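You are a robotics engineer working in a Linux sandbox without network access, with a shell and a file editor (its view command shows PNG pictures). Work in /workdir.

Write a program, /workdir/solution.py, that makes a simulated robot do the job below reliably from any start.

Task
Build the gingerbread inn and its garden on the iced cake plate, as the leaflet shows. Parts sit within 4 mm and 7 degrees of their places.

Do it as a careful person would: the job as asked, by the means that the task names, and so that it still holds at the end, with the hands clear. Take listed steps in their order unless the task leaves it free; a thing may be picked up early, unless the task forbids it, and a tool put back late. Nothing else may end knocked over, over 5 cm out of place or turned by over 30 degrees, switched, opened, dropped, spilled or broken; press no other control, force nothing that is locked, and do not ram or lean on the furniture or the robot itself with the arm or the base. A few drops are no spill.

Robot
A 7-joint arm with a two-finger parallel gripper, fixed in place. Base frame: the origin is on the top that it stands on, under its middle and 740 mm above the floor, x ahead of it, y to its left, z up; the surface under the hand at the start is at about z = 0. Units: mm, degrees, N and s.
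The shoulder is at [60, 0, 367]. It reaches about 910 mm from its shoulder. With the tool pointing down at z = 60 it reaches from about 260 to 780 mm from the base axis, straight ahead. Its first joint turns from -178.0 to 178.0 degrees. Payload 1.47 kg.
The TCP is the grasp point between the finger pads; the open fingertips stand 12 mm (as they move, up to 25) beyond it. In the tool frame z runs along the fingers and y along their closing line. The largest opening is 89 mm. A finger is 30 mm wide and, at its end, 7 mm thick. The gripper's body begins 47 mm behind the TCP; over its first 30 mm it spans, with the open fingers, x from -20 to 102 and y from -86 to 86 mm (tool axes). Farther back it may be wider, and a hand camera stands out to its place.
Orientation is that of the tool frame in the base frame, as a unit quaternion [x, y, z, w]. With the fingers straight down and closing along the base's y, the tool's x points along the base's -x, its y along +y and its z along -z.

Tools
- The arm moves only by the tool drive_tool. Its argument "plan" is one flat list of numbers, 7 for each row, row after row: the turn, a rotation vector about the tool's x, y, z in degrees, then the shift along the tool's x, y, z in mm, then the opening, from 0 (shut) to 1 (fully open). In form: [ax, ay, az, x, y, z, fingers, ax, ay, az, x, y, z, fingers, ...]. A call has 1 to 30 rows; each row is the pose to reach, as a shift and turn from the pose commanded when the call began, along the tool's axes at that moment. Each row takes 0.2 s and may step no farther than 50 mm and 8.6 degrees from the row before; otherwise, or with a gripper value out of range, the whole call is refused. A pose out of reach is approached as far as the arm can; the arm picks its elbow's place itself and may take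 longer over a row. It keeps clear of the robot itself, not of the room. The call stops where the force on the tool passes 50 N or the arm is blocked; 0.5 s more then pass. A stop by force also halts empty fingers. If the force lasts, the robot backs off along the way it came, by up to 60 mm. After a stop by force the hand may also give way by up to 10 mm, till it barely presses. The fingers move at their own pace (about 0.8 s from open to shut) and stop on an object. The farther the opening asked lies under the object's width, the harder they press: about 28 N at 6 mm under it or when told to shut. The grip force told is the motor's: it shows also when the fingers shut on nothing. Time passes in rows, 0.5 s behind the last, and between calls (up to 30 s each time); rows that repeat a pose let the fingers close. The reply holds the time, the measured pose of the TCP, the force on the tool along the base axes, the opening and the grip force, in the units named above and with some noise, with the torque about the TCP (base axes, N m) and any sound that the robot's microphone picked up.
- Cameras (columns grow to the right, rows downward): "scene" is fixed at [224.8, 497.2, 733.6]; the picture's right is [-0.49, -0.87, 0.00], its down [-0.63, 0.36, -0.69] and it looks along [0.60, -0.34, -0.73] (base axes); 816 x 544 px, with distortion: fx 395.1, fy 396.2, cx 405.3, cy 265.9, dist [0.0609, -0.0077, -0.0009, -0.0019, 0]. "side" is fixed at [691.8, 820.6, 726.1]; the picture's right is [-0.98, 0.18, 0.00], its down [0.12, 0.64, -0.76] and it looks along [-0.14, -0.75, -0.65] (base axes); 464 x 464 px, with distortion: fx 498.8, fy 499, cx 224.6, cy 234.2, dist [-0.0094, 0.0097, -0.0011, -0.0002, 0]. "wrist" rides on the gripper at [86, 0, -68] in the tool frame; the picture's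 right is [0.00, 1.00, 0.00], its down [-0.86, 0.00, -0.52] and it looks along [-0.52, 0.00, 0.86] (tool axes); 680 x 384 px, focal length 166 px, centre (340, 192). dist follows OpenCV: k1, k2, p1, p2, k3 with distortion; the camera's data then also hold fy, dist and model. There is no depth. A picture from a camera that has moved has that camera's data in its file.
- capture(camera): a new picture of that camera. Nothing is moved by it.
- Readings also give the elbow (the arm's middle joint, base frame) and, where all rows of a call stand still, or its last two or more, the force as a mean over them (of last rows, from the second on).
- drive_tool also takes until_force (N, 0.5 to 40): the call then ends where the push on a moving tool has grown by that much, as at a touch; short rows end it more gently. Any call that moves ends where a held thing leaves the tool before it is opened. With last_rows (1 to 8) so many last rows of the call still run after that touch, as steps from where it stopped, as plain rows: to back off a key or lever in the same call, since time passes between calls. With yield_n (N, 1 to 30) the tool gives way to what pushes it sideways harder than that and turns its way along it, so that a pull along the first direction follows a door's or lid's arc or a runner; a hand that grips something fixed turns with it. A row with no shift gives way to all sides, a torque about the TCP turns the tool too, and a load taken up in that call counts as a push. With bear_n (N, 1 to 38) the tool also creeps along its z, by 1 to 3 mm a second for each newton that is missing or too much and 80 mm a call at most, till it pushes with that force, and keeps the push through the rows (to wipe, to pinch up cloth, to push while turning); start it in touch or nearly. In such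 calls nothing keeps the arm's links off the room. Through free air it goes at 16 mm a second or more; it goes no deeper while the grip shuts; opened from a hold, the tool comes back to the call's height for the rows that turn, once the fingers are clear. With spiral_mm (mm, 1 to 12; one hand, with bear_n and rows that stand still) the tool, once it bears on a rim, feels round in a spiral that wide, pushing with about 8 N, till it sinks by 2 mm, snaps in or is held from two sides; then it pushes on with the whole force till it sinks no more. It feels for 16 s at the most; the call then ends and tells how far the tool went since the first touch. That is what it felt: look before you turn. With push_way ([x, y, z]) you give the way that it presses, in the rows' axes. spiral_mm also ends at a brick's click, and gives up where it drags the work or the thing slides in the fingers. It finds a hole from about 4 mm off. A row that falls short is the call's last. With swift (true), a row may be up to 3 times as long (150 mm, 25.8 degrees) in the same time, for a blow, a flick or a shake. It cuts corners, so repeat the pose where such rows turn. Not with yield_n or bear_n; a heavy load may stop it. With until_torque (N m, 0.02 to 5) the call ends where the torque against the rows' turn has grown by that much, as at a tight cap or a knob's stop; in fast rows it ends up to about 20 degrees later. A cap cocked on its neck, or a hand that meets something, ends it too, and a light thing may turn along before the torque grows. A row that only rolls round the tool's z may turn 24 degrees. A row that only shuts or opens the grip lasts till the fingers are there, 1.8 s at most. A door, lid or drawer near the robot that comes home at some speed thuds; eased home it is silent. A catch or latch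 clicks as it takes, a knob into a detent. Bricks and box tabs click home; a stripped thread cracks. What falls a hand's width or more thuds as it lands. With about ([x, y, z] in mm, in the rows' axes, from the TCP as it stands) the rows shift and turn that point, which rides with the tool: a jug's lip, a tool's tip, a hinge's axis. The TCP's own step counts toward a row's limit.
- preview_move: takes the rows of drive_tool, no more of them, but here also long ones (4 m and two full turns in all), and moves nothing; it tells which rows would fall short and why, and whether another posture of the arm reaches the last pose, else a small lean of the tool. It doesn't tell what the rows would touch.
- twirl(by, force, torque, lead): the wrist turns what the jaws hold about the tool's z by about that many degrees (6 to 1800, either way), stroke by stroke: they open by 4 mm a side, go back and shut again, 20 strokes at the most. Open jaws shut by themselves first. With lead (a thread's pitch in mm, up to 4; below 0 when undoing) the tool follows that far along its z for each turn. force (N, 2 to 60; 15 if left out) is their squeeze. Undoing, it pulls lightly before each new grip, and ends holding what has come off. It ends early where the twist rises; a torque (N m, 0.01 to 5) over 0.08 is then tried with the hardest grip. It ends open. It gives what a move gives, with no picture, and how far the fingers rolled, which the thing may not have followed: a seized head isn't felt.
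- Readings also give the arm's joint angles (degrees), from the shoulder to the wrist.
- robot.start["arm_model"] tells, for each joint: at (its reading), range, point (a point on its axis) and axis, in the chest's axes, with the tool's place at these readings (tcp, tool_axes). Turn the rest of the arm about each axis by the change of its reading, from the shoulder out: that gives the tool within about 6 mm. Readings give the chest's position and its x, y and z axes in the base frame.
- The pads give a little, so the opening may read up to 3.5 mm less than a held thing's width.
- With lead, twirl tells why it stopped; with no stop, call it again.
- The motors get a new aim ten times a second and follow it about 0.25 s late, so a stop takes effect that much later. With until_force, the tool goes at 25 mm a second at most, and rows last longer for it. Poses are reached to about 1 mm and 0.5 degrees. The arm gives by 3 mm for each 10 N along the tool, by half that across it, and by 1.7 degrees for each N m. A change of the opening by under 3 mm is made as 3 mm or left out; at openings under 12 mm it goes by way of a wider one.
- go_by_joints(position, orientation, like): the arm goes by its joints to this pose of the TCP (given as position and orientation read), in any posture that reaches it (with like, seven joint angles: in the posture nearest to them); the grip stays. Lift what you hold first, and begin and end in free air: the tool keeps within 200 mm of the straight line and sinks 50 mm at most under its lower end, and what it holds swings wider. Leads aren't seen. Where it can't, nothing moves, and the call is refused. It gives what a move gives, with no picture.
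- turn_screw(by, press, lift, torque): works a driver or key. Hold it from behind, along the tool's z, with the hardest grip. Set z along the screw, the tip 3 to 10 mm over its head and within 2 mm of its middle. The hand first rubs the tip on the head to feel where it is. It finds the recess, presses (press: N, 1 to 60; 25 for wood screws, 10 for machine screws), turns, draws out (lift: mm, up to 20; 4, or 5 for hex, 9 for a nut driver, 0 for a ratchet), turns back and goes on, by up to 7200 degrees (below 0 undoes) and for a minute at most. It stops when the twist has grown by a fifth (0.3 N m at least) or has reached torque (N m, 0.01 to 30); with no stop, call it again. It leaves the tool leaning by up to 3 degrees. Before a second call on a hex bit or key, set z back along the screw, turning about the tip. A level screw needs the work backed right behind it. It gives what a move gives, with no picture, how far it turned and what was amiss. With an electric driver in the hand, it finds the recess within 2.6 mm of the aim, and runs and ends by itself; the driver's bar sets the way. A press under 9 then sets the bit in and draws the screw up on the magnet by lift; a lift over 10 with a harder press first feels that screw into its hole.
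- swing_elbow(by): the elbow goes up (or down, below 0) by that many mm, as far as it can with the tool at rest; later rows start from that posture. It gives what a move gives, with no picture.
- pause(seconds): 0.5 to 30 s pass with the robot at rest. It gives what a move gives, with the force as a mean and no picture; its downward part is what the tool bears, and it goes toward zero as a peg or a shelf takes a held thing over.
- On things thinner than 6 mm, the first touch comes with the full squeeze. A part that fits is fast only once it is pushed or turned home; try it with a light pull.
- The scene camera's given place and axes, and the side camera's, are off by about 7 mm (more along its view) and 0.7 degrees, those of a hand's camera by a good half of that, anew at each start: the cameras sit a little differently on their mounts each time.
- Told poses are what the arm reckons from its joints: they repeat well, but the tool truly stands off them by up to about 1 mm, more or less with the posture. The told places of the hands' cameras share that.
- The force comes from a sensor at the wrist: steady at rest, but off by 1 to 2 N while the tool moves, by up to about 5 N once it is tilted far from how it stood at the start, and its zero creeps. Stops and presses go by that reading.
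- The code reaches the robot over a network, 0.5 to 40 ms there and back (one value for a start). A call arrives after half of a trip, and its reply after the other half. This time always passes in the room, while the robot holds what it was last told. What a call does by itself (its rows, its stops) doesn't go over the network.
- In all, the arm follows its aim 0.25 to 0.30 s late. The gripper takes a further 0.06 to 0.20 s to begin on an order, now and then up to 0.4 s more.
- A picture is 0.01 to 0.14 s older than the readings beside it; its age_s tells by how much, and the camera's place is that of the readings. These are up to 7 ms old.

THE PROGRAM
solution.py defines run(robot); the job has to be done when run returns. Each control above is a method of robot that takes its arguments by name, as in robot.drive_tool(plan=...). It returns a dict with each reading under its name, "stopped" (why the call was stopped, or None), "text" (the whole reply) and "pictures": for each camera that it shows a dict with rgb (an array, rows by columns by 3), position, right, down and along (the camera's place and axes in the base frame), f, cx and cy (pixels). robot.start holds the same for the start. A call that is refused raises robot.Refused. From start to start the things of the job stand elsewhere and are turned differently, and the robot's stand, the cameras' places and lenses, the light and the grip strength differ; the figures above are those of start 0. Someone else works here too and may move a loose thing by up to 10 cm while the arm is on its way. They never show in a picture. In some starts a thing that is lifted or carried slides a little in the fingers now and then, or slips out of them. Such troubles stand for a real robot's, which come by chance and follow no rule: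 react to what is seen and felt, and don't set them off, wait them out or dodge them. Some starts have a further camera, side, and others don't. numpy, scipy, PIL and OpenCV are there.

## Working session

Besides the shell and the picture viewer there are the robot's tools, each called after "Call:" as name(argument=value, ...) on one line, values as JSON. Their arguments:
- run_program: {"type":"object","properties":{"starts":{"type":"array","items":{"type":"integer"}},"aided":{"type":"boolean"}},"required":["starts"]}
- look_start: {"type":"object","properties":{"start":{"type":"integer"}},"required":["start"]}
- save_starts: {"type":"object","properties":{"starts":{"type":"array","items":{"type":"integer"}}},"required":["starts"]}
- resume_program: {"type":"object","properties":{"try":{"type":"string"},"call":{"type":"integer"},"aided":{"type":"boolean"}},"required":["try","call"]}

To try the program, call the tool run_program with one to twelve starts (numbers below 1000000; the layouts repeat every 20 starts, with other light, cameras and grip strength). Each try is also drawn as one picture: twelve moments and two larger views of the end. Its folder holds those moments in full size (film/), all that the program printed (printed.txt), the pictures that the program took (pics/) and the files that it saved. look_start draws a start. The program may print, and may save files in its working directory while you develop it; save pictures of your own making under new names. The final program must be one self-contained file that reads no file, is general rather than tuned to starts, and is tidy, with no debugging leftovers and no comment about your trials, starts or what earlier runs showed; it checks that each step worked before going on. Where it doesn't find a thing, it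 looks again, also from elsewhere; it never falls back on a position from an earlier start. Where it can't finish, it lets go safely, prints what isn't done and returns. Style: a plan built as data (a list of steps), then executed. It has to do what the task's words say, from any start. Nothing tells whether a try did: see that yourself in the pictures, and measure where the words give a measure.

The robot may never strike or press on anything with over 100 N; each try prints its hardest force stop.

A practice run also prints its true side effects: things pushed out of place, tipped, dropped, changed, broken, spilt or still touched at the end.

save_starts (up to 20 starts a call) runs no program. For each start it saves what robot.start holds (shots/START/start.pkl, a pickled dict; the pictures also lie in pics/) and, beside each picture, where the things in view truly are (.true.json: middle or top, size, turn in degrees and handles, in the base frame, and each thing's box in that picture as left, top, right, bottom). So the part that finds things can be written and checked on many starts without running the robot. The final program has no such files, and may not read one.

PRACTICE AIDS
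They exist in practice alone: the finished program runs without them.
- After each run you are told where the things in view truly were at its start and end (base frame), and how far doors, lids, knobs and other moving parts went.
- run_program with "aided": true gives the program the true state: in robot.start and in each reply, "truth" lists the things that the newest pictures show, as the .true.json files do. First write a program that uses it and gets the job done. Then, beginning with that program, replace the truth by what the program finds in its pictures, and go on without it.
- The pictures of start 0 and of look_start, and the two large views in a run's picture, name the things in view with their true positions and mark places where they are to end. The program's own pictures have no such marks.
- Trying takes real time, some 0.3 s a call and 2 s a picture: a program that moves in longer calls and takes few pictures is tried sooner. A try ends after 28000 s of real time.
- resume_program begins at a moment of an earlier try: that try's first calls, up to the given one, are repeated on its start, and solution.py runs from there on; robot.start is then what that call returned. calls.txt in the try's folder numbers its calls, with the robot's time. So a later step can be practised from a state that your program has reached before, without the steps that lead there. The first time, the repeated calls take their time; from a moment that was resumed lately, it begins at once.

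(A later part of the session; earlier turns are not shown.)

```bash
cd /workdir; ls; wc -l src/*.py; grep -v drive runs/034_start207/log.txt | head -300
```

```text
P.json
__pycache__
a.out
all.sh
an.py
b.out
ba.py
cal2.pkl
cal_002_start3.pkl
col.py
col2.py
dbg.py
dev.py
dr.py
e1.py
e2.py
ed.py
ev.py
fake.py
fin.py
final_v7.py
final_v9.py
fitkit.py
g86.py
g87.py
gcost.py
gs.py
gum.py
hd.py
hp.py
ih.py
inj.py
inj85.py
inj86.py
k1.py
kin.py
lay.py
lf.py
lg.sh
load.py
m27.py
meas.py
meas2.py
meas3.py
mfit.py
mi.py
mk.sh
pics
pk.py
pk2.py
pk3.py
pk4.pkl
pk4.py
pk5.py
plan_all.txt
rg.py
rgc.py
rgr.out
rgr.py
rgr_src.pkl
rgr_src_v8.pkl
rgs.py
ring.py
roofs.py
rp.py
rq.py
rs.py
runs
sh.sh
shots
sl.py
solution.py
src
src_old
src_v1
src_v2
src_v3
src_v4
src_v5
src_v6
src_v7
src_v8
src_v9
st.py
start0
t.py
t2.py
t3.py
t4.py
tl.py
tw.py
v
v33.py
v85.py
x1.py
x2.py
x3.py
x4.py
x5.py
xbase.py
xr.py
  140 src/a_geo.py
  179 src/b_kit.py
  338 src/c_vis.py
  420 src/d_plan.py
  142 src/d_seek.py
  141 src/e_arm.py
  538 src/f_job.py
 1898 total
[  0    0.0] survey 
[  3    8.1]   fit0 board [ 0.   0.  -0.7 -0.4 -1.5 -0. ] (514, 753) | plate [ 0.  -0.  -0.5 -0.6 -1.3 -0. ] (192, 196) 0.2s
[ 13   29.9]       truth-model: wall#1 [ 0.9 -4.8  0. ] tilt 0/0 yaw 1 ; gable#5 [-0.6 -4.6  0.5] tilt 0/0 yaw 1 ; roof#3 [ 0.1 -4.7 -0. ] tilt 0/0 yaw 1 ; wall#0 [ 1.6 -5.2  0. ] tilt 0/0 yaw 1
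[ 13   29.9]   fit1 plate [-0.   0.   0.1  0.1 -2.5 -0. ] (1357, 1381) | mount [-0.2  0.3 -0.1  0.1 -1.4 -2.7]  | view [0.  0.  0.  0.1 0.1 0.1]  | view [-0.   0.  -0.  -0.2 -0.   0.1]  | view [-0.  -0.  -0.   0.1 -0.2  0.1]  | view [ 0.   0.  -0.   0.1  0.1 -0.1]  | view [ 0. -0.  0.  0.  0. -0.]  | view [ 0.  -0.   0.  -0.1  0.1 -0.2]  1.7s
[ 13   29.9]   fit2 board [ 0.   0.   0.3 -0.1 -2.8 -0. ] (2727, 3576) 1.2s
[ 13   29.9] pick wall#0 c0 w8.0 tool[  0.   -0.  180.    0.   -0.   50.6] lean 0->0 to [ -0.   0. -90.  55.  36.  30.]
[ 16   42.0]   fit3 wall#0 [-0.  -0.   0.  -0.1 -0.1  0. ] (105, 110) 0.0s
[ 20   50.0] put wall@[55.  35.5] c0 w8.0 tool[  0.   -0.  180.    0.   -0.   50.6] lean 0->0 to [ -0.   0. -90.  55.  36.  30.]
[ 22   55.4]       truth-model: wall#0 [0.1 0.4 0.6] tilt 0/0 yaw 0
[ 22   55.4]   fit4 plate [-0.   0.   0.  -0.3  0.1  0. ] (284, 285) 0.2s
[ 24   57.3]       truth-model: wall#0 [0.5 0.5 0.5] tilt 0/0 yaw 0
[ 24   57.3]   fit5 plate [-0.   0.  -0.  -0.2  0.3  0. ] (299, 304) 0.1s
[ 26   60.6] SEAT wall 0 0.5 [-0.3 -0.3]
[ 29   64.4]   fit6 plate [-0.   0.   0.   0.1 -0.6  0. ] (260, 263) | wall#0 [ 0.  -0.1  0.1  0.1 -0.6 -0.7] (71, 81) 0.1s
[ 29   64.4] SITS wall 1 share 0.88 hits 71/81 off 0.9 0.1 
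[ 29   64.4] pick wall#1 c12 w8.0 tool[  0.   -0.  180.    0.   -0.   68.6] lean 0->0 to [ -0.    0.  -90.  -55.4  35.8  30. ]
[ 31   70.1]   fit7 wall#1 [ 0.   0.   0.   0.2 -0.5  0. ] (102, 105) 0.0s
[ 35   76.9] put wall@[-55.   35.5] c12 w8.0 tool[  0.   -0.  180.    0.   -0.   68.6] lean 0->0 to [ -0.    0.  -90.  -55.4  35.8  30. ]
[ 37   82.3]       truth-model: wall#1 [0.2 0.1 0.1] tilt 0/0 yaw 0
[ 37   82.3]   fit8 plate [-0.   0.  -0.   0.1  0.3 -0. ] (288, 290) 0.1s
[ 39   84.2]       truth-model: wall#1 [0.1 0.4 0.1] tilt 0/0 yaw 0
[ 39   84.2]   fit9 plate [-0.   0.   0.   0.   0.1  0. ] (309, 320) 0.1s
[ 41   87.7] SEAT wall 0 0.2 [0.2 0.1]
[ 44   91.4]   fit10 plate [-0.   0.  -0.   0.2 -0.1 -0. ] (323, 404) | wall#1 [-0.1  0.1 -0.5 -0.1 -0.2  0.3] (67, 80) 0.1s
[ 44   91.4] SITS wall 1 share 0.87 hits 67/80 off 0.3 0.5 
[ 44   91.4] pick gable#4 c0 w8.0 tool[  0.   -0.  180.    0.   -0.  115.1] lean 0->0 to [-0.   0.  -0.  -0.  81.1 30. ]
[ 46   96.5]   fit11 gable#4 [-0.  -0.  -0.  -0.4 -0.4  0. ] (95, 96) 0.0s
[ 50  105.0] put gable@[ 0.  80.5] c0 w8.0 tool[  0.   -0.  180.    0.   -0.  115.1] lean 0->0 to [-0.   0.  -0.  -0.  81.1 30. ]
[ 52  109.0]       truth-model: gable#4 [ 0.9 -0.4 -0.1] tilt 0/0 yaw 0
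[ 52  109.0]   fit12 plate [-0.  -0.  -0.  -0.2 -0.4  0. ] (279, 294) 0.1s
[ 54  110.9]       truth-model: gable#4 [ 0.3 -0.2  0.3] tilt 0/0 yaw 0
[ 54  110.9]   fit13 plate [-0.   0.  -0.  -0.   0.3  0. ] (314, 321) 0.1s
[ 57  119.2] SEAT gable 0 0.4 [0. 0.]
[ 60  122.9]   fit14 plate [-0.  -0.   0.   0.  -0.4  0. ] (312, 324) | gable#4 [ 0.   0.2 -0.   0.1  0.2  0.2] (76, 76) 0.1s
[ 60  122.9] SITS gable 1 share 0.89 hits 76/76 off 0.5 0.2 
[ 60  122.9] pick gable#5 c1 w8.0 tool[  0.   -0.    0.   -0.    0.  115.1] lean 0->0 to [  0.    0.  180.   -0.3  -9.4  30. ]
[ 63  131.8]   fit15 gable#5 [ 0.  -0.   0.   0.1 -0.3 -0. ] (96, 97) 0.1s
[ 67  139.8] put gable@[ 0.  -9.5] c1 w8.0 tool[  0.   -0.    0.   -0.    0.  115.1] lean 0->0 to [  0.    0.  180.   -0.3  -9.4  30. ]
[ 69  149.2] DETOUR 4 direct 4 best 3 0.4s
[ 70  149.2]       truth-model: gable#5 [-0.4 -0.5  0. ] tilt 0/0 yaw 0
[ 70  149.2]   fit16 plate [-0.   0.   0.   0.2  0.2  0. ] (191, 216) 0.1s
[ 72  151.2]       truth-model: gable#5 [-0.4  0.1 -0.5] tilt 0/0 yaw 0
[ 72  151.2]   fit17 plate [ 0.  -0.   0.1 -0.1  0.   0. ] (227, 232) 0.1s
[ 75  159.2] SEAT gable 0 0.0 [ 0.1 -0.2]
[ 78  162.9]   fit18 plate [ 0.  -0.  -0.   0.   0.1  0. ] (236, 253) | gable#5 [-0.2 -0.3 -0.1  0.7  0.1 -0. ] (68, 71) 0.1s
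[ 78  162.9] SITS gable 1 share 0.87 hits 68/71 off 0.5 0.3 
[ 78  162.9] pick roof#2 c2 w8.0 tool[ 0.  -0.   0.  -0.   0.  86.6] lean 0->50 to [-38.9 -38.9  83.8  77.6  35.9  94.4]
[ 80  174.6] DETOUR 2 direct 7 best 2 0.1s
[ 81  174.6]   fit19 roof#2 [-0.   0.  -0.   0.5 -0.4 -0. ] (90, 91) 0.1s
[ 85  182.4] put roof@[77.8 35.5] c2 w8.0 tool[ 0.  -0.   0.  -0.   0.  86.6] lean 0->50 to [-38.9 -38.9  83.8  77.6  35.9  94.4]
[ 87  193.9] DETOUR 10 direct 20 best 8 0.7s
[ 88  193.9]       truth-model: roof#2 [ 0.5 -1.  -2.6] tilt 48/48 yaw 0
[ 88  193.9]   fit20 plate [-0.  -0.  -0.  -0.8 -0.  -0. ] (232, 260) 0.1s
[ 90  195.9]       truth-model: roof#2 [ 0.1 -0.8 -1.9] tilt 48/48 yaw -0
[ 90  195.9]   fit21 plate [-0.  -0.  -0.   0.2  0.1 -0. ] (188, 220) 0.1s
[ 97  205.7]   fit22 plate [ 0.  -0.  -0.1 -0.  -0.1 -0. ] (258, 283) | roof#2 [-0.1 -0.2  0.1  0.4 -0.8  0.1] (35, 41) 0.1s
[ 97  205.7] SITS roof 1 share 0.81 hits 35/41 off 0.8 0.3 
[ 97  205.7] pick roof#3 c4 w8.0 tool[  0.   -0.  180.    0.   -0.   95.6] lean 0->50 to [-38.9  39.  -83.9 -78.4  36.1  94.4]
[ 99  211.2]   fit23 roof#3 [-0.  -0.  -0.  -0.1 -0.4 -0. ] (73, 77) 0.0s
[103  218.3] put roof@[-77.8  35.5] c4 w8.0 tool[  0.   -0.  180.    0.   -0.   95.6] lean 0->50 to [-38.9  39.  -83.9 -78.4  36.1  94.4]
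[105  223.6]       truth-model: roof#3 [-0.2 -0.3  0.1] tilt 40/41 yaw 0
[105  223.6]   fit24 plate [-0.   0.   0.1  0.9  0.2  0. ] (264, 276) 0.1s
[107  225.5]       truth-model: roof#3 [-0.3 -0.2  0.1] tilt 40/40 yaw 0
[107  225.5]   fit25 plate [-0.   0.   0.  -0.1 -0.1  0. ] (244, 260) 0.1s
[114  235.4]   fit26 plate [-0.   0.   0.  -0.3  0.3 -0. ] (316, 328) | roof#3 [ 0.   0.2 -0.1 -0.4  0.3 -0.7] (14, 26) 0.1s
[114  235.4] SITS roof 1 share 0.71 hits 14/26 off 0.7 0.2 
[114  235.4] pick ridge#15 c21 w10.0 tool[-37.4  -0.  176.1 -10.   -0.   19.4] lean 24->24 to [ -0.    0.  -89.9  -0.3  36.4 158.7]
[116  245.9] DETOUR 2 direct 4 best 1 0.1s
[117  245.9]   fit27 ridge#15 [ 0.  -0.  -0.   0.3  1.8  0. ] (92, 92) 0.1s
[121  252.5] put ridge@[ 0.  35.5] c21 w10.0 tool[-37.4  -0.  176.1 -10.   -0.   19.4] lean 24->24 to [ -0.    0.  -89.9  -0.3  36.4 158.7]
[123  263.1] DETOUR 6 direct 24 best 1 0.6s
[124  263.1]   fit28 plate [ 0.   0.  -0.  -0.4 -0.5 -0. ] (180, 182) 0.1s
[126  265.1]   fit29 plate [-0.  0. -0. -0.  0.  0.] (175, 180) 0.2s
[128  268.2] SEAT ridge 0 -0.2 [0.3 0.1]
[131  271.9]   fit30 plate [ 0.   0.   0.   0.2 -0.1 -0. ] (159, 159) | ridge#15 [-0.  -0.   0.1  0.3 -0.2  0.1] (72, 74) 0.1s
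[131  271.9] SITS ridge 1 share 0.96 hits 72/74 off 0.4 0.1 
[131  271.9] pick split fir#6 c0 w8.0 tool[  0.   -0.  180.    0.   -0.   76.1] lean 0->0 to [  -0.     0.   -90.  -122.6   45.7   30. ]
[133  277.1]   fit31 split fir#6 [ 0.  -0.  -0.3 -0.7  0.2  0. ] (59, 64) 0.1s
[137  283.9] put split fir@[-122.    45.5] c0 w8.0 tool[  0.   -0.  180.    0.   -0.   76.1] lean 0->0 to [  -0.     0.   -90.  -122.6   45.7   30. ]
[139  290.2]       truth-model: split fir#6 [0.2 0.7 0.3] tilt 1/0 yaw 1
[139  290.2]   fit32 plate [-0.  -0.  -0.   0.4 -0.   0. ] (212, 224) 0.1s
[141  292.1]       truth-model: split fir#6 [0.2 0.3 0.2] tilt 0/0 yaw 1
[141  292.1]   fit33 plate [ 0.   0.  -0.  -0.2 -0.1 -0. ] (194, 201) 0.1s
[143  295.8] SEAT split fir 0 0.1 [-0. -0.]
[146  299.7]   fit34 plate [-0.  -0.   0.   0.4 -0.1  0. ] (198, 219) | split fir#6 [ 0.7 -0.1 -0.3 -0.4  0.9 -0.2] (48, 55) 0.1s
[146  299.7] SITS split fir 1 share 0.76 hits 48/55 off 0.7 0.7 
[146  299.7] pick split fir#7 c2 w8.0 tool[ 0.   6.   0.   2.5  0.  76. ] lean 6->6 to [  0.    0.   90.  122.   45.6  29.9]
[148  305.4]   fit35 split fir#7 [-0.   0.   0.4  0.7  0.8 -0. ] (61, 61) 0.1s
[148  305.4] doubt pointed fir#8
[148  305.4] !! TROUBLE in pick a part isn't where it was
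[148  305.4] doubt split fir#7
[148  305.4] search split fir#7
[154  319.9] recognise split fir#7 
[154  319.9]   fit36 split fir#7 [-0.   0.   0.3 -0.4 -0.5 -0. ] (111, 122) 0.4s
[160  335.6] recognise split fir#7 
[160  335.6]   fit37 split fir#7 [-0.   0.  -0.4  0.1  0.2 -0. ] (137, 158) 0.4s
[160  335.6] FOUND split fir#7 [324.6  42.9  52. ] up [-0.0, -0.0, 1.0]
[160  335.6] search pointed fir#8
[166  351.6] recognise pointed fir#8 
[166  351.6]   fit38 pointed fir#8 [ 0.   0.  -0.7 -0.4 -0.2 -0. ] (87, 108) 0.4s
[172  367.7] recognise pointed fir#8 
[172  367.7]   fit39 pointed fir#8 [-0.   0.  -1.3 -0.1  0.6 -0. ] (89, 102) 0.4s
[172  367.7] FOUND pointed fir#8 [224.3  94.6  60. ] up [0.0, -0.0, 1.0]
[172  367.7] review
[178  384.9]   fit40 plate [-0.  -0.  -0.   0.1  0.5  0. ] (536, 564) | split fir#6 [-0.3  0.   0.5  0.1  0.2 -0. ] (89, 106) 0.4s
[178  384.9] SITS split fir 3 share 1.00 hits 89/106 off 0.4 0.6 
[178  384.9]   fit41 plate [-0. -0. -0.  0. -0.  0.] (548, 576) | ridge#15 [-0.1  0.3 -0.1  0.4 -0.2  2.4] (227, 254) 0.4s
[178  384.9] SITS ridge 3 share 0.85 hits 227/254 off 2.5 0.3 
[178  384.9] pick split fir#7 c2 w8.0 tool[ 0.   6.   0.   2.5  0.  76. ] lean 6->6 to [  0.    0.   90.  122.1  46.1  29.9]
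[180  392.8]   fit42 split fir#7 [-0.  -0.  -0.1 -0.4 -0.1 -0. ] (59, 60) 0.1s
[180  392.8] doubt pointed fir#8
[180  392.8] !! TROUBLE in pick a part isn't where it was
[180  392.8] doubt split fir#7
[180  392.8] search split fir#7
[186  407.6] recognise split fir#7 
[186  407.6]   fit43 split fir#7 [-0.  -0.   0.  -0.3 -0.4 -0. ] (110, 124) 0.4s
[192  423.4] recognise split fir#7 
[192  423.4]   fit44 split fir#7 [ 0.   0.  -0.  -0.4 -0.2 -0. ] (143, 149) 0.4s
[192  423.4] FOUND split fir#7 [324.6  43.   52. ] up [0.0, 0.0, 1.0]
[192  423.4] search pointed fir#8
[193  429.4] DETOUR 3 direct 4 best 3 0.2s
[198  439.5] recognise pointed fir#8 
[198  439.5]   fit45 pointed fir#8 [ 0.   0.  -1.6 -0.3  0.3 -0. ] (84, 104) 0.4s
[204  461.1] DETOUR 4 direct 4 best 2 0.2s
[205  461.1] recognise pointed fir#8 
[205  461.1]   fit46 pointed fir#8 [-0.   0.  -1.2 -0.1  0.3 -0. ] (102, 124) 0.4s
[205  461.1] FOUND pointed fir#8 [224.6  94.7  60. ] up [0.0, -0.0, 1.0]
[205  461.1] review
[211  478.3]   fit47 plate [ 0.   0.  -0.   0.  -0.1  0. ] (559, 586) | split fir#6 [-0.4  0.   0.6  0.   0.  -0.4] (90, 107) 0.4s
[211  478.3] SITS split fir 3 share 1.00 hits 90/107 off 0.5 0.7 
[211  478.3]   fit48 plate [ 0.  0. -0. -0. -0.  0.] (559, 587) | ridge#15 [-0.1  0.3 -0.1  0.4 -0.1  2.1] (219, 243) 0.4s
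[211  478.3] SITS ridge 3 share 0.87 hits 219/243 off 2.1 0.3 
[211  478.3] pick split fir#7 c2 w8.0 tool[ 0.   6.   0.   2.5  0.  76. ] lean 6->6 to [  0.    0.   90.  122.1  46.   29.9]
[213  486.3]   fit49 split fir#7 [-0.   0.   0.1  0.7 -0.  -0. ] (61, 62) 0.1s
[213  486.3] doubt pointed fir#8
[213  486.3] !! TROUBLE in pick a part isn't where it was
[213  486.3] doubt split fir#7
[213  486.3] search split fir#7
[214  491.0] DETOUR 2 direct 3 best 2 0.1s
[219  501.2] recognise split fir#7 
[219  501.2]   fit50 split fir#7 [-0.  -0.   0.6 -0.4 -0.4 -0. ] (108, 122) 0.4s
[225  517.1] recognise split fir#7 
[225  517.1]   fit51 split fir#7 [-0.  -0.   0.7  0.   0.  -0. ] (146, 163) 0.4s
[225  517.1] FOUND split fir#7 [324.6  43.   52. ] up [0.0, -0.0, 1.0]
[225  517.1] search pointed fir#8
[226  523.2] DETOUR 3 direct 4 best 3 0.2s
[231  533.4] recognise pointed fir#8 
[231  533.4]   fit52 pointed fir#8 [-0.   0.  -1.4 -0.6 -0.2 -0. ] (77, 95) 0.4s
[237  555.3] DETOUR 5 direct 5 best 3 0.2s
[238  555.3] recognise pointed fir#8 
[238  555.3]   fit53 pointed fir#8 [-0.   0.  -0.7 -0.2  0.2 -0. ] (92, 115) 0.4s
[238  555.3] FOUND pointed fir#8 [224.6  94.6  60. ] up [0.0, -0.0, 1.0]
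[238  555.3] review
[244  572.5]   fit54 plate [ 0.   0.   0.  -0.2  0.  -0. ] (525, 548) | split fir#6 [-0.2  0.1  0.6 -0.3  0.2 -0.6] (90, 111) 0.5s
[244  572.5] SITS split fir 3 share 1.00 hits 90/111 off 0.6 0.6 
[244  572.5]   fit55 plate [ 0.  0.  0. -0.  0. -0.] (523, 547) | ridge#15 [-0.2  0.1 -0.   0.5 -0.1  2.3] (235, 271) 0.5s
[244  572.5] SITS ridge 3 share 0.86 hits 235/271 off 2.4 0.2 
[244  572.5] pick split fir#7 c2 w8.0 tool[ 0.   6.   0.   2.5  0.  76. ] lean 6->6 to [  0.    0.   90.  121.9  46.1  29.9]
[247  581.8]   fit56 split fir#7 [-0.   0.   0.4  0.9 -0.2 -0. ] (60, 60) 0.1s
[247  581.8] doubt pointed fir#8
[247  581.8] !! TROUBLE in pick a part isn't where it was
[247  581.8] doubt split fir#7
[247  581.8] search split fir#7
[248  587.0] DETOUR 5 direct 5 best 4 0.4s
[253  597.1] recognise split fir#7 
[253  597.1]   fit57 split fir#7 [ 0.  -0.  -0.2 -0.1  0.1 -0. ] (113, 129) 0.4s
[258  613.1] DETOUR 5 direct 4 best 3 0.3s
[259  613.1] recognise split fir#7 
[259  613.1]   fit58 split fir#7 [-0.  -0.  -0.8 -0.1  0.5 -0. ] (135, 157) 0.4s
[259  613.1] FOUND split fir#7 [324.8  43.   52. ] up [-0.0, -0.0, 1.0]
[259  613.1] search pointed fir#8
[261  627.7] DETOUR 6 direct 5 best 4 0.4s
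[266  637.8] recognise pointed fir#8 
[266  637.8]   fit59 pointed fir#8 [-0.   0.  -1.1 -0.2  0.2 -0. ] (87, 104) 0.4s
[273  662.6] DETOUR 3 direct 4 best 2 0.2s
[274  662.6] recognise pointed fir#8 
[274  662.6]   fit60 pointed fir#8 [-0.   0.  -1.3 -0.   0.8 -0. ] (88, 104) 0.4s
[274  662.6] FOUND pointed fir#8 [224.8  94.6  60. ] up [0.0, -0.0, 1.0]
[274  662.6] review
[280  679.7]   fit61 plate [ 0.  0. -0.  0.  0.  0.] (577, 598) | split fir#6 [-0.4  0.2  0.7 -0.1  0.  -0.1] (92, 107) 0.4s
[280  679.7] SITS split fir 3 share 1.00 hits 92/107 off 0.3 0.9 
[280  679.7]   fit62 plate [ 0.  0. -0. -0. -0.  0.] (577, 599) | ridge#15 [-0.1  0.4 -0.1  0.3 -0.1  2.3] (186, 210) 0.4s
[280  679.7] SITS ridge 3 share 0.89 hits 186/210 off 2.3 0.5 
[280  679.7] pick split fir#7 c2 w8.0 tool[ 0.   6.   0.   2.5  0.  76. ] lean 6->6 to [  0.    0.   90.  122.   46.   29.9]
[282  687.3]   fit63 split fir#7 [ 0.  -0.  -0.1 -0.5  0.2 -0. ] (60, 61) 0.1s
[282  687.3] doubt pointed fir#8
[282  687.3] !! TROUBLE in pick a part isn't where it was
[282  687.3] doubt split fir#7
[282  687.3] search split fir#7
[283  692.2] DETOUR 3 direct 3 best 3 0.2s
[288  702.4] recognise split fir#7 
[288  702.4]   fit64 split fir#7 [-0.  -0.   0.3 -0.2 -0.3 -0. ] (109, 128) 0.4s
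[294  718.1] recognise split fir#7 
[294  718.1]   fit65 split fir#7 [ 0.   0.  -0.4 -0.4  0.  -0. ] (142, 155) 0.4s
[294  718.1] FOUND split fir#7 [324.6  43.2  52. ] up [0.0, 0.0, 1.0]
[294  718.1] search pointed fir#8
[296  732.6] DETOUR 3 direct 4 best 1 0.3s
[301  742.7] recognise pointed fir#8 
[301  742.7]   fit66 pointed fir#8 [-0.  -0.  -1.5 -0.6  0.6 -0. ] (85, 105) 0.4s
[307  758.2] recognise pointed fir#8 
[307  758.2]   fit67 pointed fir#8 [-0.   0.  -1.1  0.   0.7 -0. ] (95, 109) 0.4s
[307  758.2] FOUND pointed fir#8 [224.7  94.6  60. ] up [0.0, -0.0, 1.0]
[307  758.2] review
[313  775.0]   fit68 plate [ 0.   0.  -0.  -0.1 -0.  -0. ] (559, 586) | split fir#6 [-0.3  0.   0.6  0.   0.1 -0.6] (90, 106) 0.4s
[313  775.0] SITS split fir 3 share 1.00 hits 90/106 off 0.7 0.7 
[313  775.0]   fit69 plate [ 0.  0.  0. -0. -0. -0.] (558, 585) | ridge#15 [ 0.4  0.2 -0.1  0.6 -0.2  2.2] (234, 267) 0.4s
[313  775.0] SITS ridge 3 share 0.86 hits 234/267 off 2.3 0.4 
[313  775.0] pick split fir#7 c2 w8.0 tool[ 0.   6.   0.   2.5  0.  76. ] lean 6->6 to [  0.    0.   90.  121.9  46.   29.9]
[315  782.8]   fit70 split fir#7 [ 0.   0.  -0.5  0.5 -0.2 -0. ] (59, 60) 0.1s
[315  782.8] doubt pointed fir#8
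[315  782.8] !! TROUBLE in pick a part isn't where it was
[315  782.8] doubt split fir#7
[315  782.8] search split fir#7
[321  797.1] recognise split fir#7 
[321  797.1]   fit71 split fir#7 [-0.   0.  -0.1 -0.4  0.1 -0. ] (110, 117) 0.4s
[327  812.6] recognise split fir#7 
[327  812.6]   fit72 split fir#7 [ 0.  -0.   0.8 -0.5 -0.5 -0. ] (141, 157) 0.4s
[327  812.6] FOUND split fir#7 [324.8  43.1  52. ] up [0.0, 0.0, 1.0]
[327  812.6] search pointed fir#8
[333  828.3] recognise pointed fir#8 
[333  828.3]   fit73 pointed fir#8 [-0.  -0.  -1.1 -0.3  0.2 -0. ] (72, 91) 0.4s
[339  851.5] DETOUR 3 direct 4 best 2 0.2s
[340  851.5] recognise pointed fir#8 
[340  851.5]   fit74 pointed fir#8 [-0.   0.   0.8  0.  -0.1 -0. ] (110, 128) 0.4s
[340  851.5] FOUND pointed fir#8 [224.7  94.7  60. ] up [0.0, -0.0, 1.0]
[340  851.5] review
[346  868.8]   fit75 plate [ 0.  0.  0.  0. -0. -0.] (529, 556) | split fir#6 [-0.5 -0.   0.8 -0.2 -0.3 -0.4] (89, 109) 0.4s
[346  868.8] SITS split fir 3 share 1.00 hits 89/109 off 0.5 0.9 
[346  868.8]   fit76 plate [ 0.  0. -0. -0. -0. -0.] (530, 556) | ridge#15 [ 0.1  0.2 -0.1  0.5 -0.2  2.3] (235, 270) 0.5s
[346  868.8] SITS ridge 3 share 0.84 hits 235/270 off 2.4 0.3 
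[346  868.8] pick split fir#7 c2 w8.0 tool[ 0.   6.   0.   2.5  0.  76. ] lean 6->6 to [  0.    0.   90.  122.   46.   29.9]
[348  876.7]   fit77 split fir#7 [ 0.   0.   0.1  1.1  0.  -0. ] (58, 58) 0.1s
[348  876.7] doubt pointed fir#8
[348  876.7] !! TROUBLE in pick a part isn't where it was
[348  876.7] doubt split fir#7
[348  876.7] search split fir#7
[354  891.3] recognise split fir#7 
[354  891.3]   fit78 split fir#7 [-0.   0.   0.8 -0.2 -0.3 -0. ] (109, 123) 0.4s
[360  907.0] recognise split fir#7 
[360  907.0]   fit79 split fir#7 [ 0.  -0.  -0.2 -0.2 -0.2 -0. ] (144, 157) 0.4s
[360  907.0] FOUND split fir#7 [324.7  43.   52. ] up [0.0, 0.0, 1.0]
[360  907.0] search pointed fir#8
[362  917.7] DETOUR 5 direct 5 best 3 0.2s
[367  927.9] recognise pointed fir#8 
[367  927.9]   fit80 pointed fir#8 [-0.   0.   0.2 -0.8 -0.1 -0. ] (92, 108) 0.4s
[373  948.3] DETOUR 2 direct 3 best 1 0.1s
[374  948.3] recognise pointed fir#8 
[374  948.3]   fit81 pointed fir#8 [-0.  -0.  -1.2 -0.4  0.6 -0. ] (98, 117) 0.4s
[374  948.3] FOUND pointed fir#8 [224.6  94.7  60. ] up [0.0, -0.0, 1.0]
[374  948.3] review
[380  965.1]   fit82 plate [ 0.   0.   0.   0.1 -0.  -0. ] (539, 567) | split fir#6 [-0.5  0.1  0.7 -0.4 -0.2 -0.5] (90, 111) 0.4s
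[380  965.1] SITS split fir 3 share 1.00 hits 90/111 off 0.6 0.9 
[380  965.1]   fit83 plate [ 0.  0. -0.  0. -0. -0.] (545, 573) | ridge#15 [-0.   0.2 -0.1  0.4 -0.2  2.4] (238, 266) 0.4s
[380  965.1] SITS ridge 3 share 0.85 hits 238/266 off 2.5 0.2 
[380  965.1] pick split fir#7 c2 w8.0 tool[ 0.   6.   0.   2.5  0.  76. ] lean 6->6 to [  0.    0.   90.  122.   45.9  29.9]
[382  972.8]   fit84 split fir#7 [ 0.   0.  -0.6 -0.1 -0.3 -0. ] (60, 61) 0.1s
[392  985.6] put split fir@[122.   45.5] c2 w8.0 tool[ 0.   6.   0.   2.5  0.  76. ] lean 6->6 to [  0.    0.   90.  122.   45.9  29.9]
[394  990.5]       truth-model: split fir#7 [ 0.  -0.2 -0.6] tilt 1/0 yaw 1
[394  990.5]   fit85 plate [-0.   0.   0.  -0.7  0.1  0. ] (244, 337) 0.1s
[396  992.4]       truth-model: split fir#7 [ 0.1 -0.8  0.2] tilt 1/0 yaw 1
[396  992.4]   fit86 plate [-0.   0.   0.  -0.1  0.1  0. ] (196, 206) 0.1s
[398  996.5] SEAT split fir 0 0.3 [-0.2  0.2]
[401 1000.2]   fit87 plate [0.  0.  0.  0.4 0.2 0. ] (251, 289) | split fir#7 [ 0.9 -0.2 -0.2 -0.2  1.5 -0.6] (52, 58) 0.1s
[401 1000.2] SITS split fir 1 share 0.76 hits 52/58 off 1.1 0.9 
[401 1000.2] pick pointed fir#9 c17 w8.0 tool[ 0.  -0.   0.  21.   0.  77.9] lean 0->0 to [  -0.    -0.  -180.  -122.3   46.4   30. ]
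[407 1019.4]   fit88 pointed fir#9 [-0.   0.  -0.  -0.5  1.2 -0. ] (91, 109) 0.2s
[409 1023.7]   fit89 pointed fir#9 [-0.   0.  -0.9  0.3 -0.2 -0. ] (51, 59) 0.1s
[419 1038.0] put pointed fir@[-122.    45.5] c17 w8.0 tool[ 0.  -0.   0.  21.   0.  77.9] lean 0->0 to [  -0.    -0.  -180.  -122.3   46.4   30. ]
[421 1044.7]       truth-model: pointed fir#9 [-0.6  0.5 -0.5] tilt 1/0 yaw 1
[421 1044.7]   fit90 plate [ 0.  -0.  -0.   0.4 -0.9 -0. ] (134, 155) 0.1s
[423 1046.7]       truth-model: pointed fir#9 [ 0.  -0.2 -0.1] tilt 1/0 yaw 1
[423 1046.7]   fit91 plate [ 0.   0.   0.  -0.   0.1  0. ] (133, 153) 0.1s
[426 1055.9] SEAT pointed fir 0 0.3 [-0.3  0.1]
[429 1059.6]   fit92 plate [-0.  -0.  -0.1  0.  -0.3 -0. ] (115, 120) | pointed fir#9 [ 0.1 -0.4  0.3  0.1 -0.2 -0.5] (25, 25) 0.1s
[429 1059.6] SITS pointed fir 1 share 0.89 hits 25/25 off 0.6 0.5 
[429 1059.6] pick pointed fir#8 c17 w8.0 tool[  0.   -0.  180.  -21.   -0.   77.9] lean 0->0 to [ -0.    0.   -0.1 122.1  45.1  30. ]
[435 1076.7]   fit93 pointed fir#8 [-0.   0.   0.1  0.2 -0.  -0. ] (112, 132) 0.3s
[437 1082.2]   fit94 pointed fir#8 [-0.   0.  -0.9 -0.4 -0.1 -0. ] (51, 57) 0.1s
[447 1096.0] put pointed fir@[122.   45.5] c17 w8.0 tool[  0.   -0.  180.  -21.   -0.   77.9] lean 0->0 to [ -0.    0.   -0.1 122.1  45.1  30. ]
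[449 1099.2]       truth-model: pointed fir#8 [0.4 0.1 0.5] tilt 0/0 yaw -0
[449 1099.2]   fit95 plate [-0.   0.   0.1 -0.4  0.8  0. ] (106, 122) 0.1s
[451 1101.1]       truth-model: pointed fir#8 [ 0.3  0.1 -0.2] tilt 1/0 yaw 0
[451 1101.1]   fit96 plate [-0.   0.   0.  -0.1 -0.1  0. ] (93, 113) 0.1s
[454 1110.4] SEAT pointed fir 0 0.2 [-0.7 -0. ]
[457 1114.1]   fit97 plate [-0.  -0.   0.  -0.2 -0.1  0. ] (87, 103) | pointed fir#8 [ 0.1  0.7 -0.2 -1.2 -0.  -0.4] (27, 30) 0.2s
[457 1114.1] SITS pointed fir 1 share 0.90 hits 27/30 off 0.8 0.8 
[457 1114.1] pick orange gumdrop#17 c2 w18.0 tool[ 0.  -0.   0.  -0.   0.  30.7] lean 0->0 to [  0.    0.  120.   84.4 -57.1  30. ]
[460 1122.8]   fit98 orange gumdrop#17 [ 0.  -0.   0.   0.2  0.8 -0. ] (28, 28) 0.2s
[464 1129.6] put gumdrop@[ 85.  -57.5] c2 w18.0 tool[ 0.  -0.   0.  -0.   0.  30.7] lean 0->0 to [  0.    0.  120.   84.4 -57.1  30. ]
[466 1135.1]   fit99 plate [-0.   0.  -0.1  0.7  0.5  0. ] (131, 139) 0.2s
[468 1137.1]   fit100 plate [-0.   0.   0.  -0.4  0.2  0. ] (126, 131) 0.2s
[470 1141.0] SEAT orange gumdrop 0 0.6 [ 0.1 -0.4]
[473 1144.8]   fit101 plate [ 0.  -0.   0.   0.4 -0.1  0. ] (139, 148) | orange gumdrop#17 [-0.1 -0.2  0.  -0.8  0.2 -0.3] (13, 16) 0.1s
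[473 1144.8] SITS orange gumdrop 1 share 0.78 hits 13/16 off 0.9 0.2 
[473 1144.8] pick purple gumdrop#19 c11 w18.0 tool[  0.  -12.    0.  -11.1   0.   30.2] lean 12->12 to [  0.    0.  105.   35.1 -56.6  30. ]
[475 1150.7]   fit102 purple gumdrop#19 [-0.  -0.  -0.   0.7  0.3 -0. ] (24, 29) 0.1s
[479 1157.3] put gumdrop@[ 35.  -57.5] c11 w18.0 tool[  0.  -12.    0.  -11.1   0.   30.2] lean 12->12 to [  0.    0.  105.   35.1 -56.6  30. ]
[481 1161.3]   fit103 plate [-0.   0.  -0.   0.   0.1  0. ] (142, 147) 0.1s
[483 1163.2]   fit104 plate [ 0.   0.   0.  -0.3 -0.4 -0. ] (141, 147) 0.1s
[485 1167.3] SEAT purple gumdrop 0 0.1 [-0.  -0.2]
```

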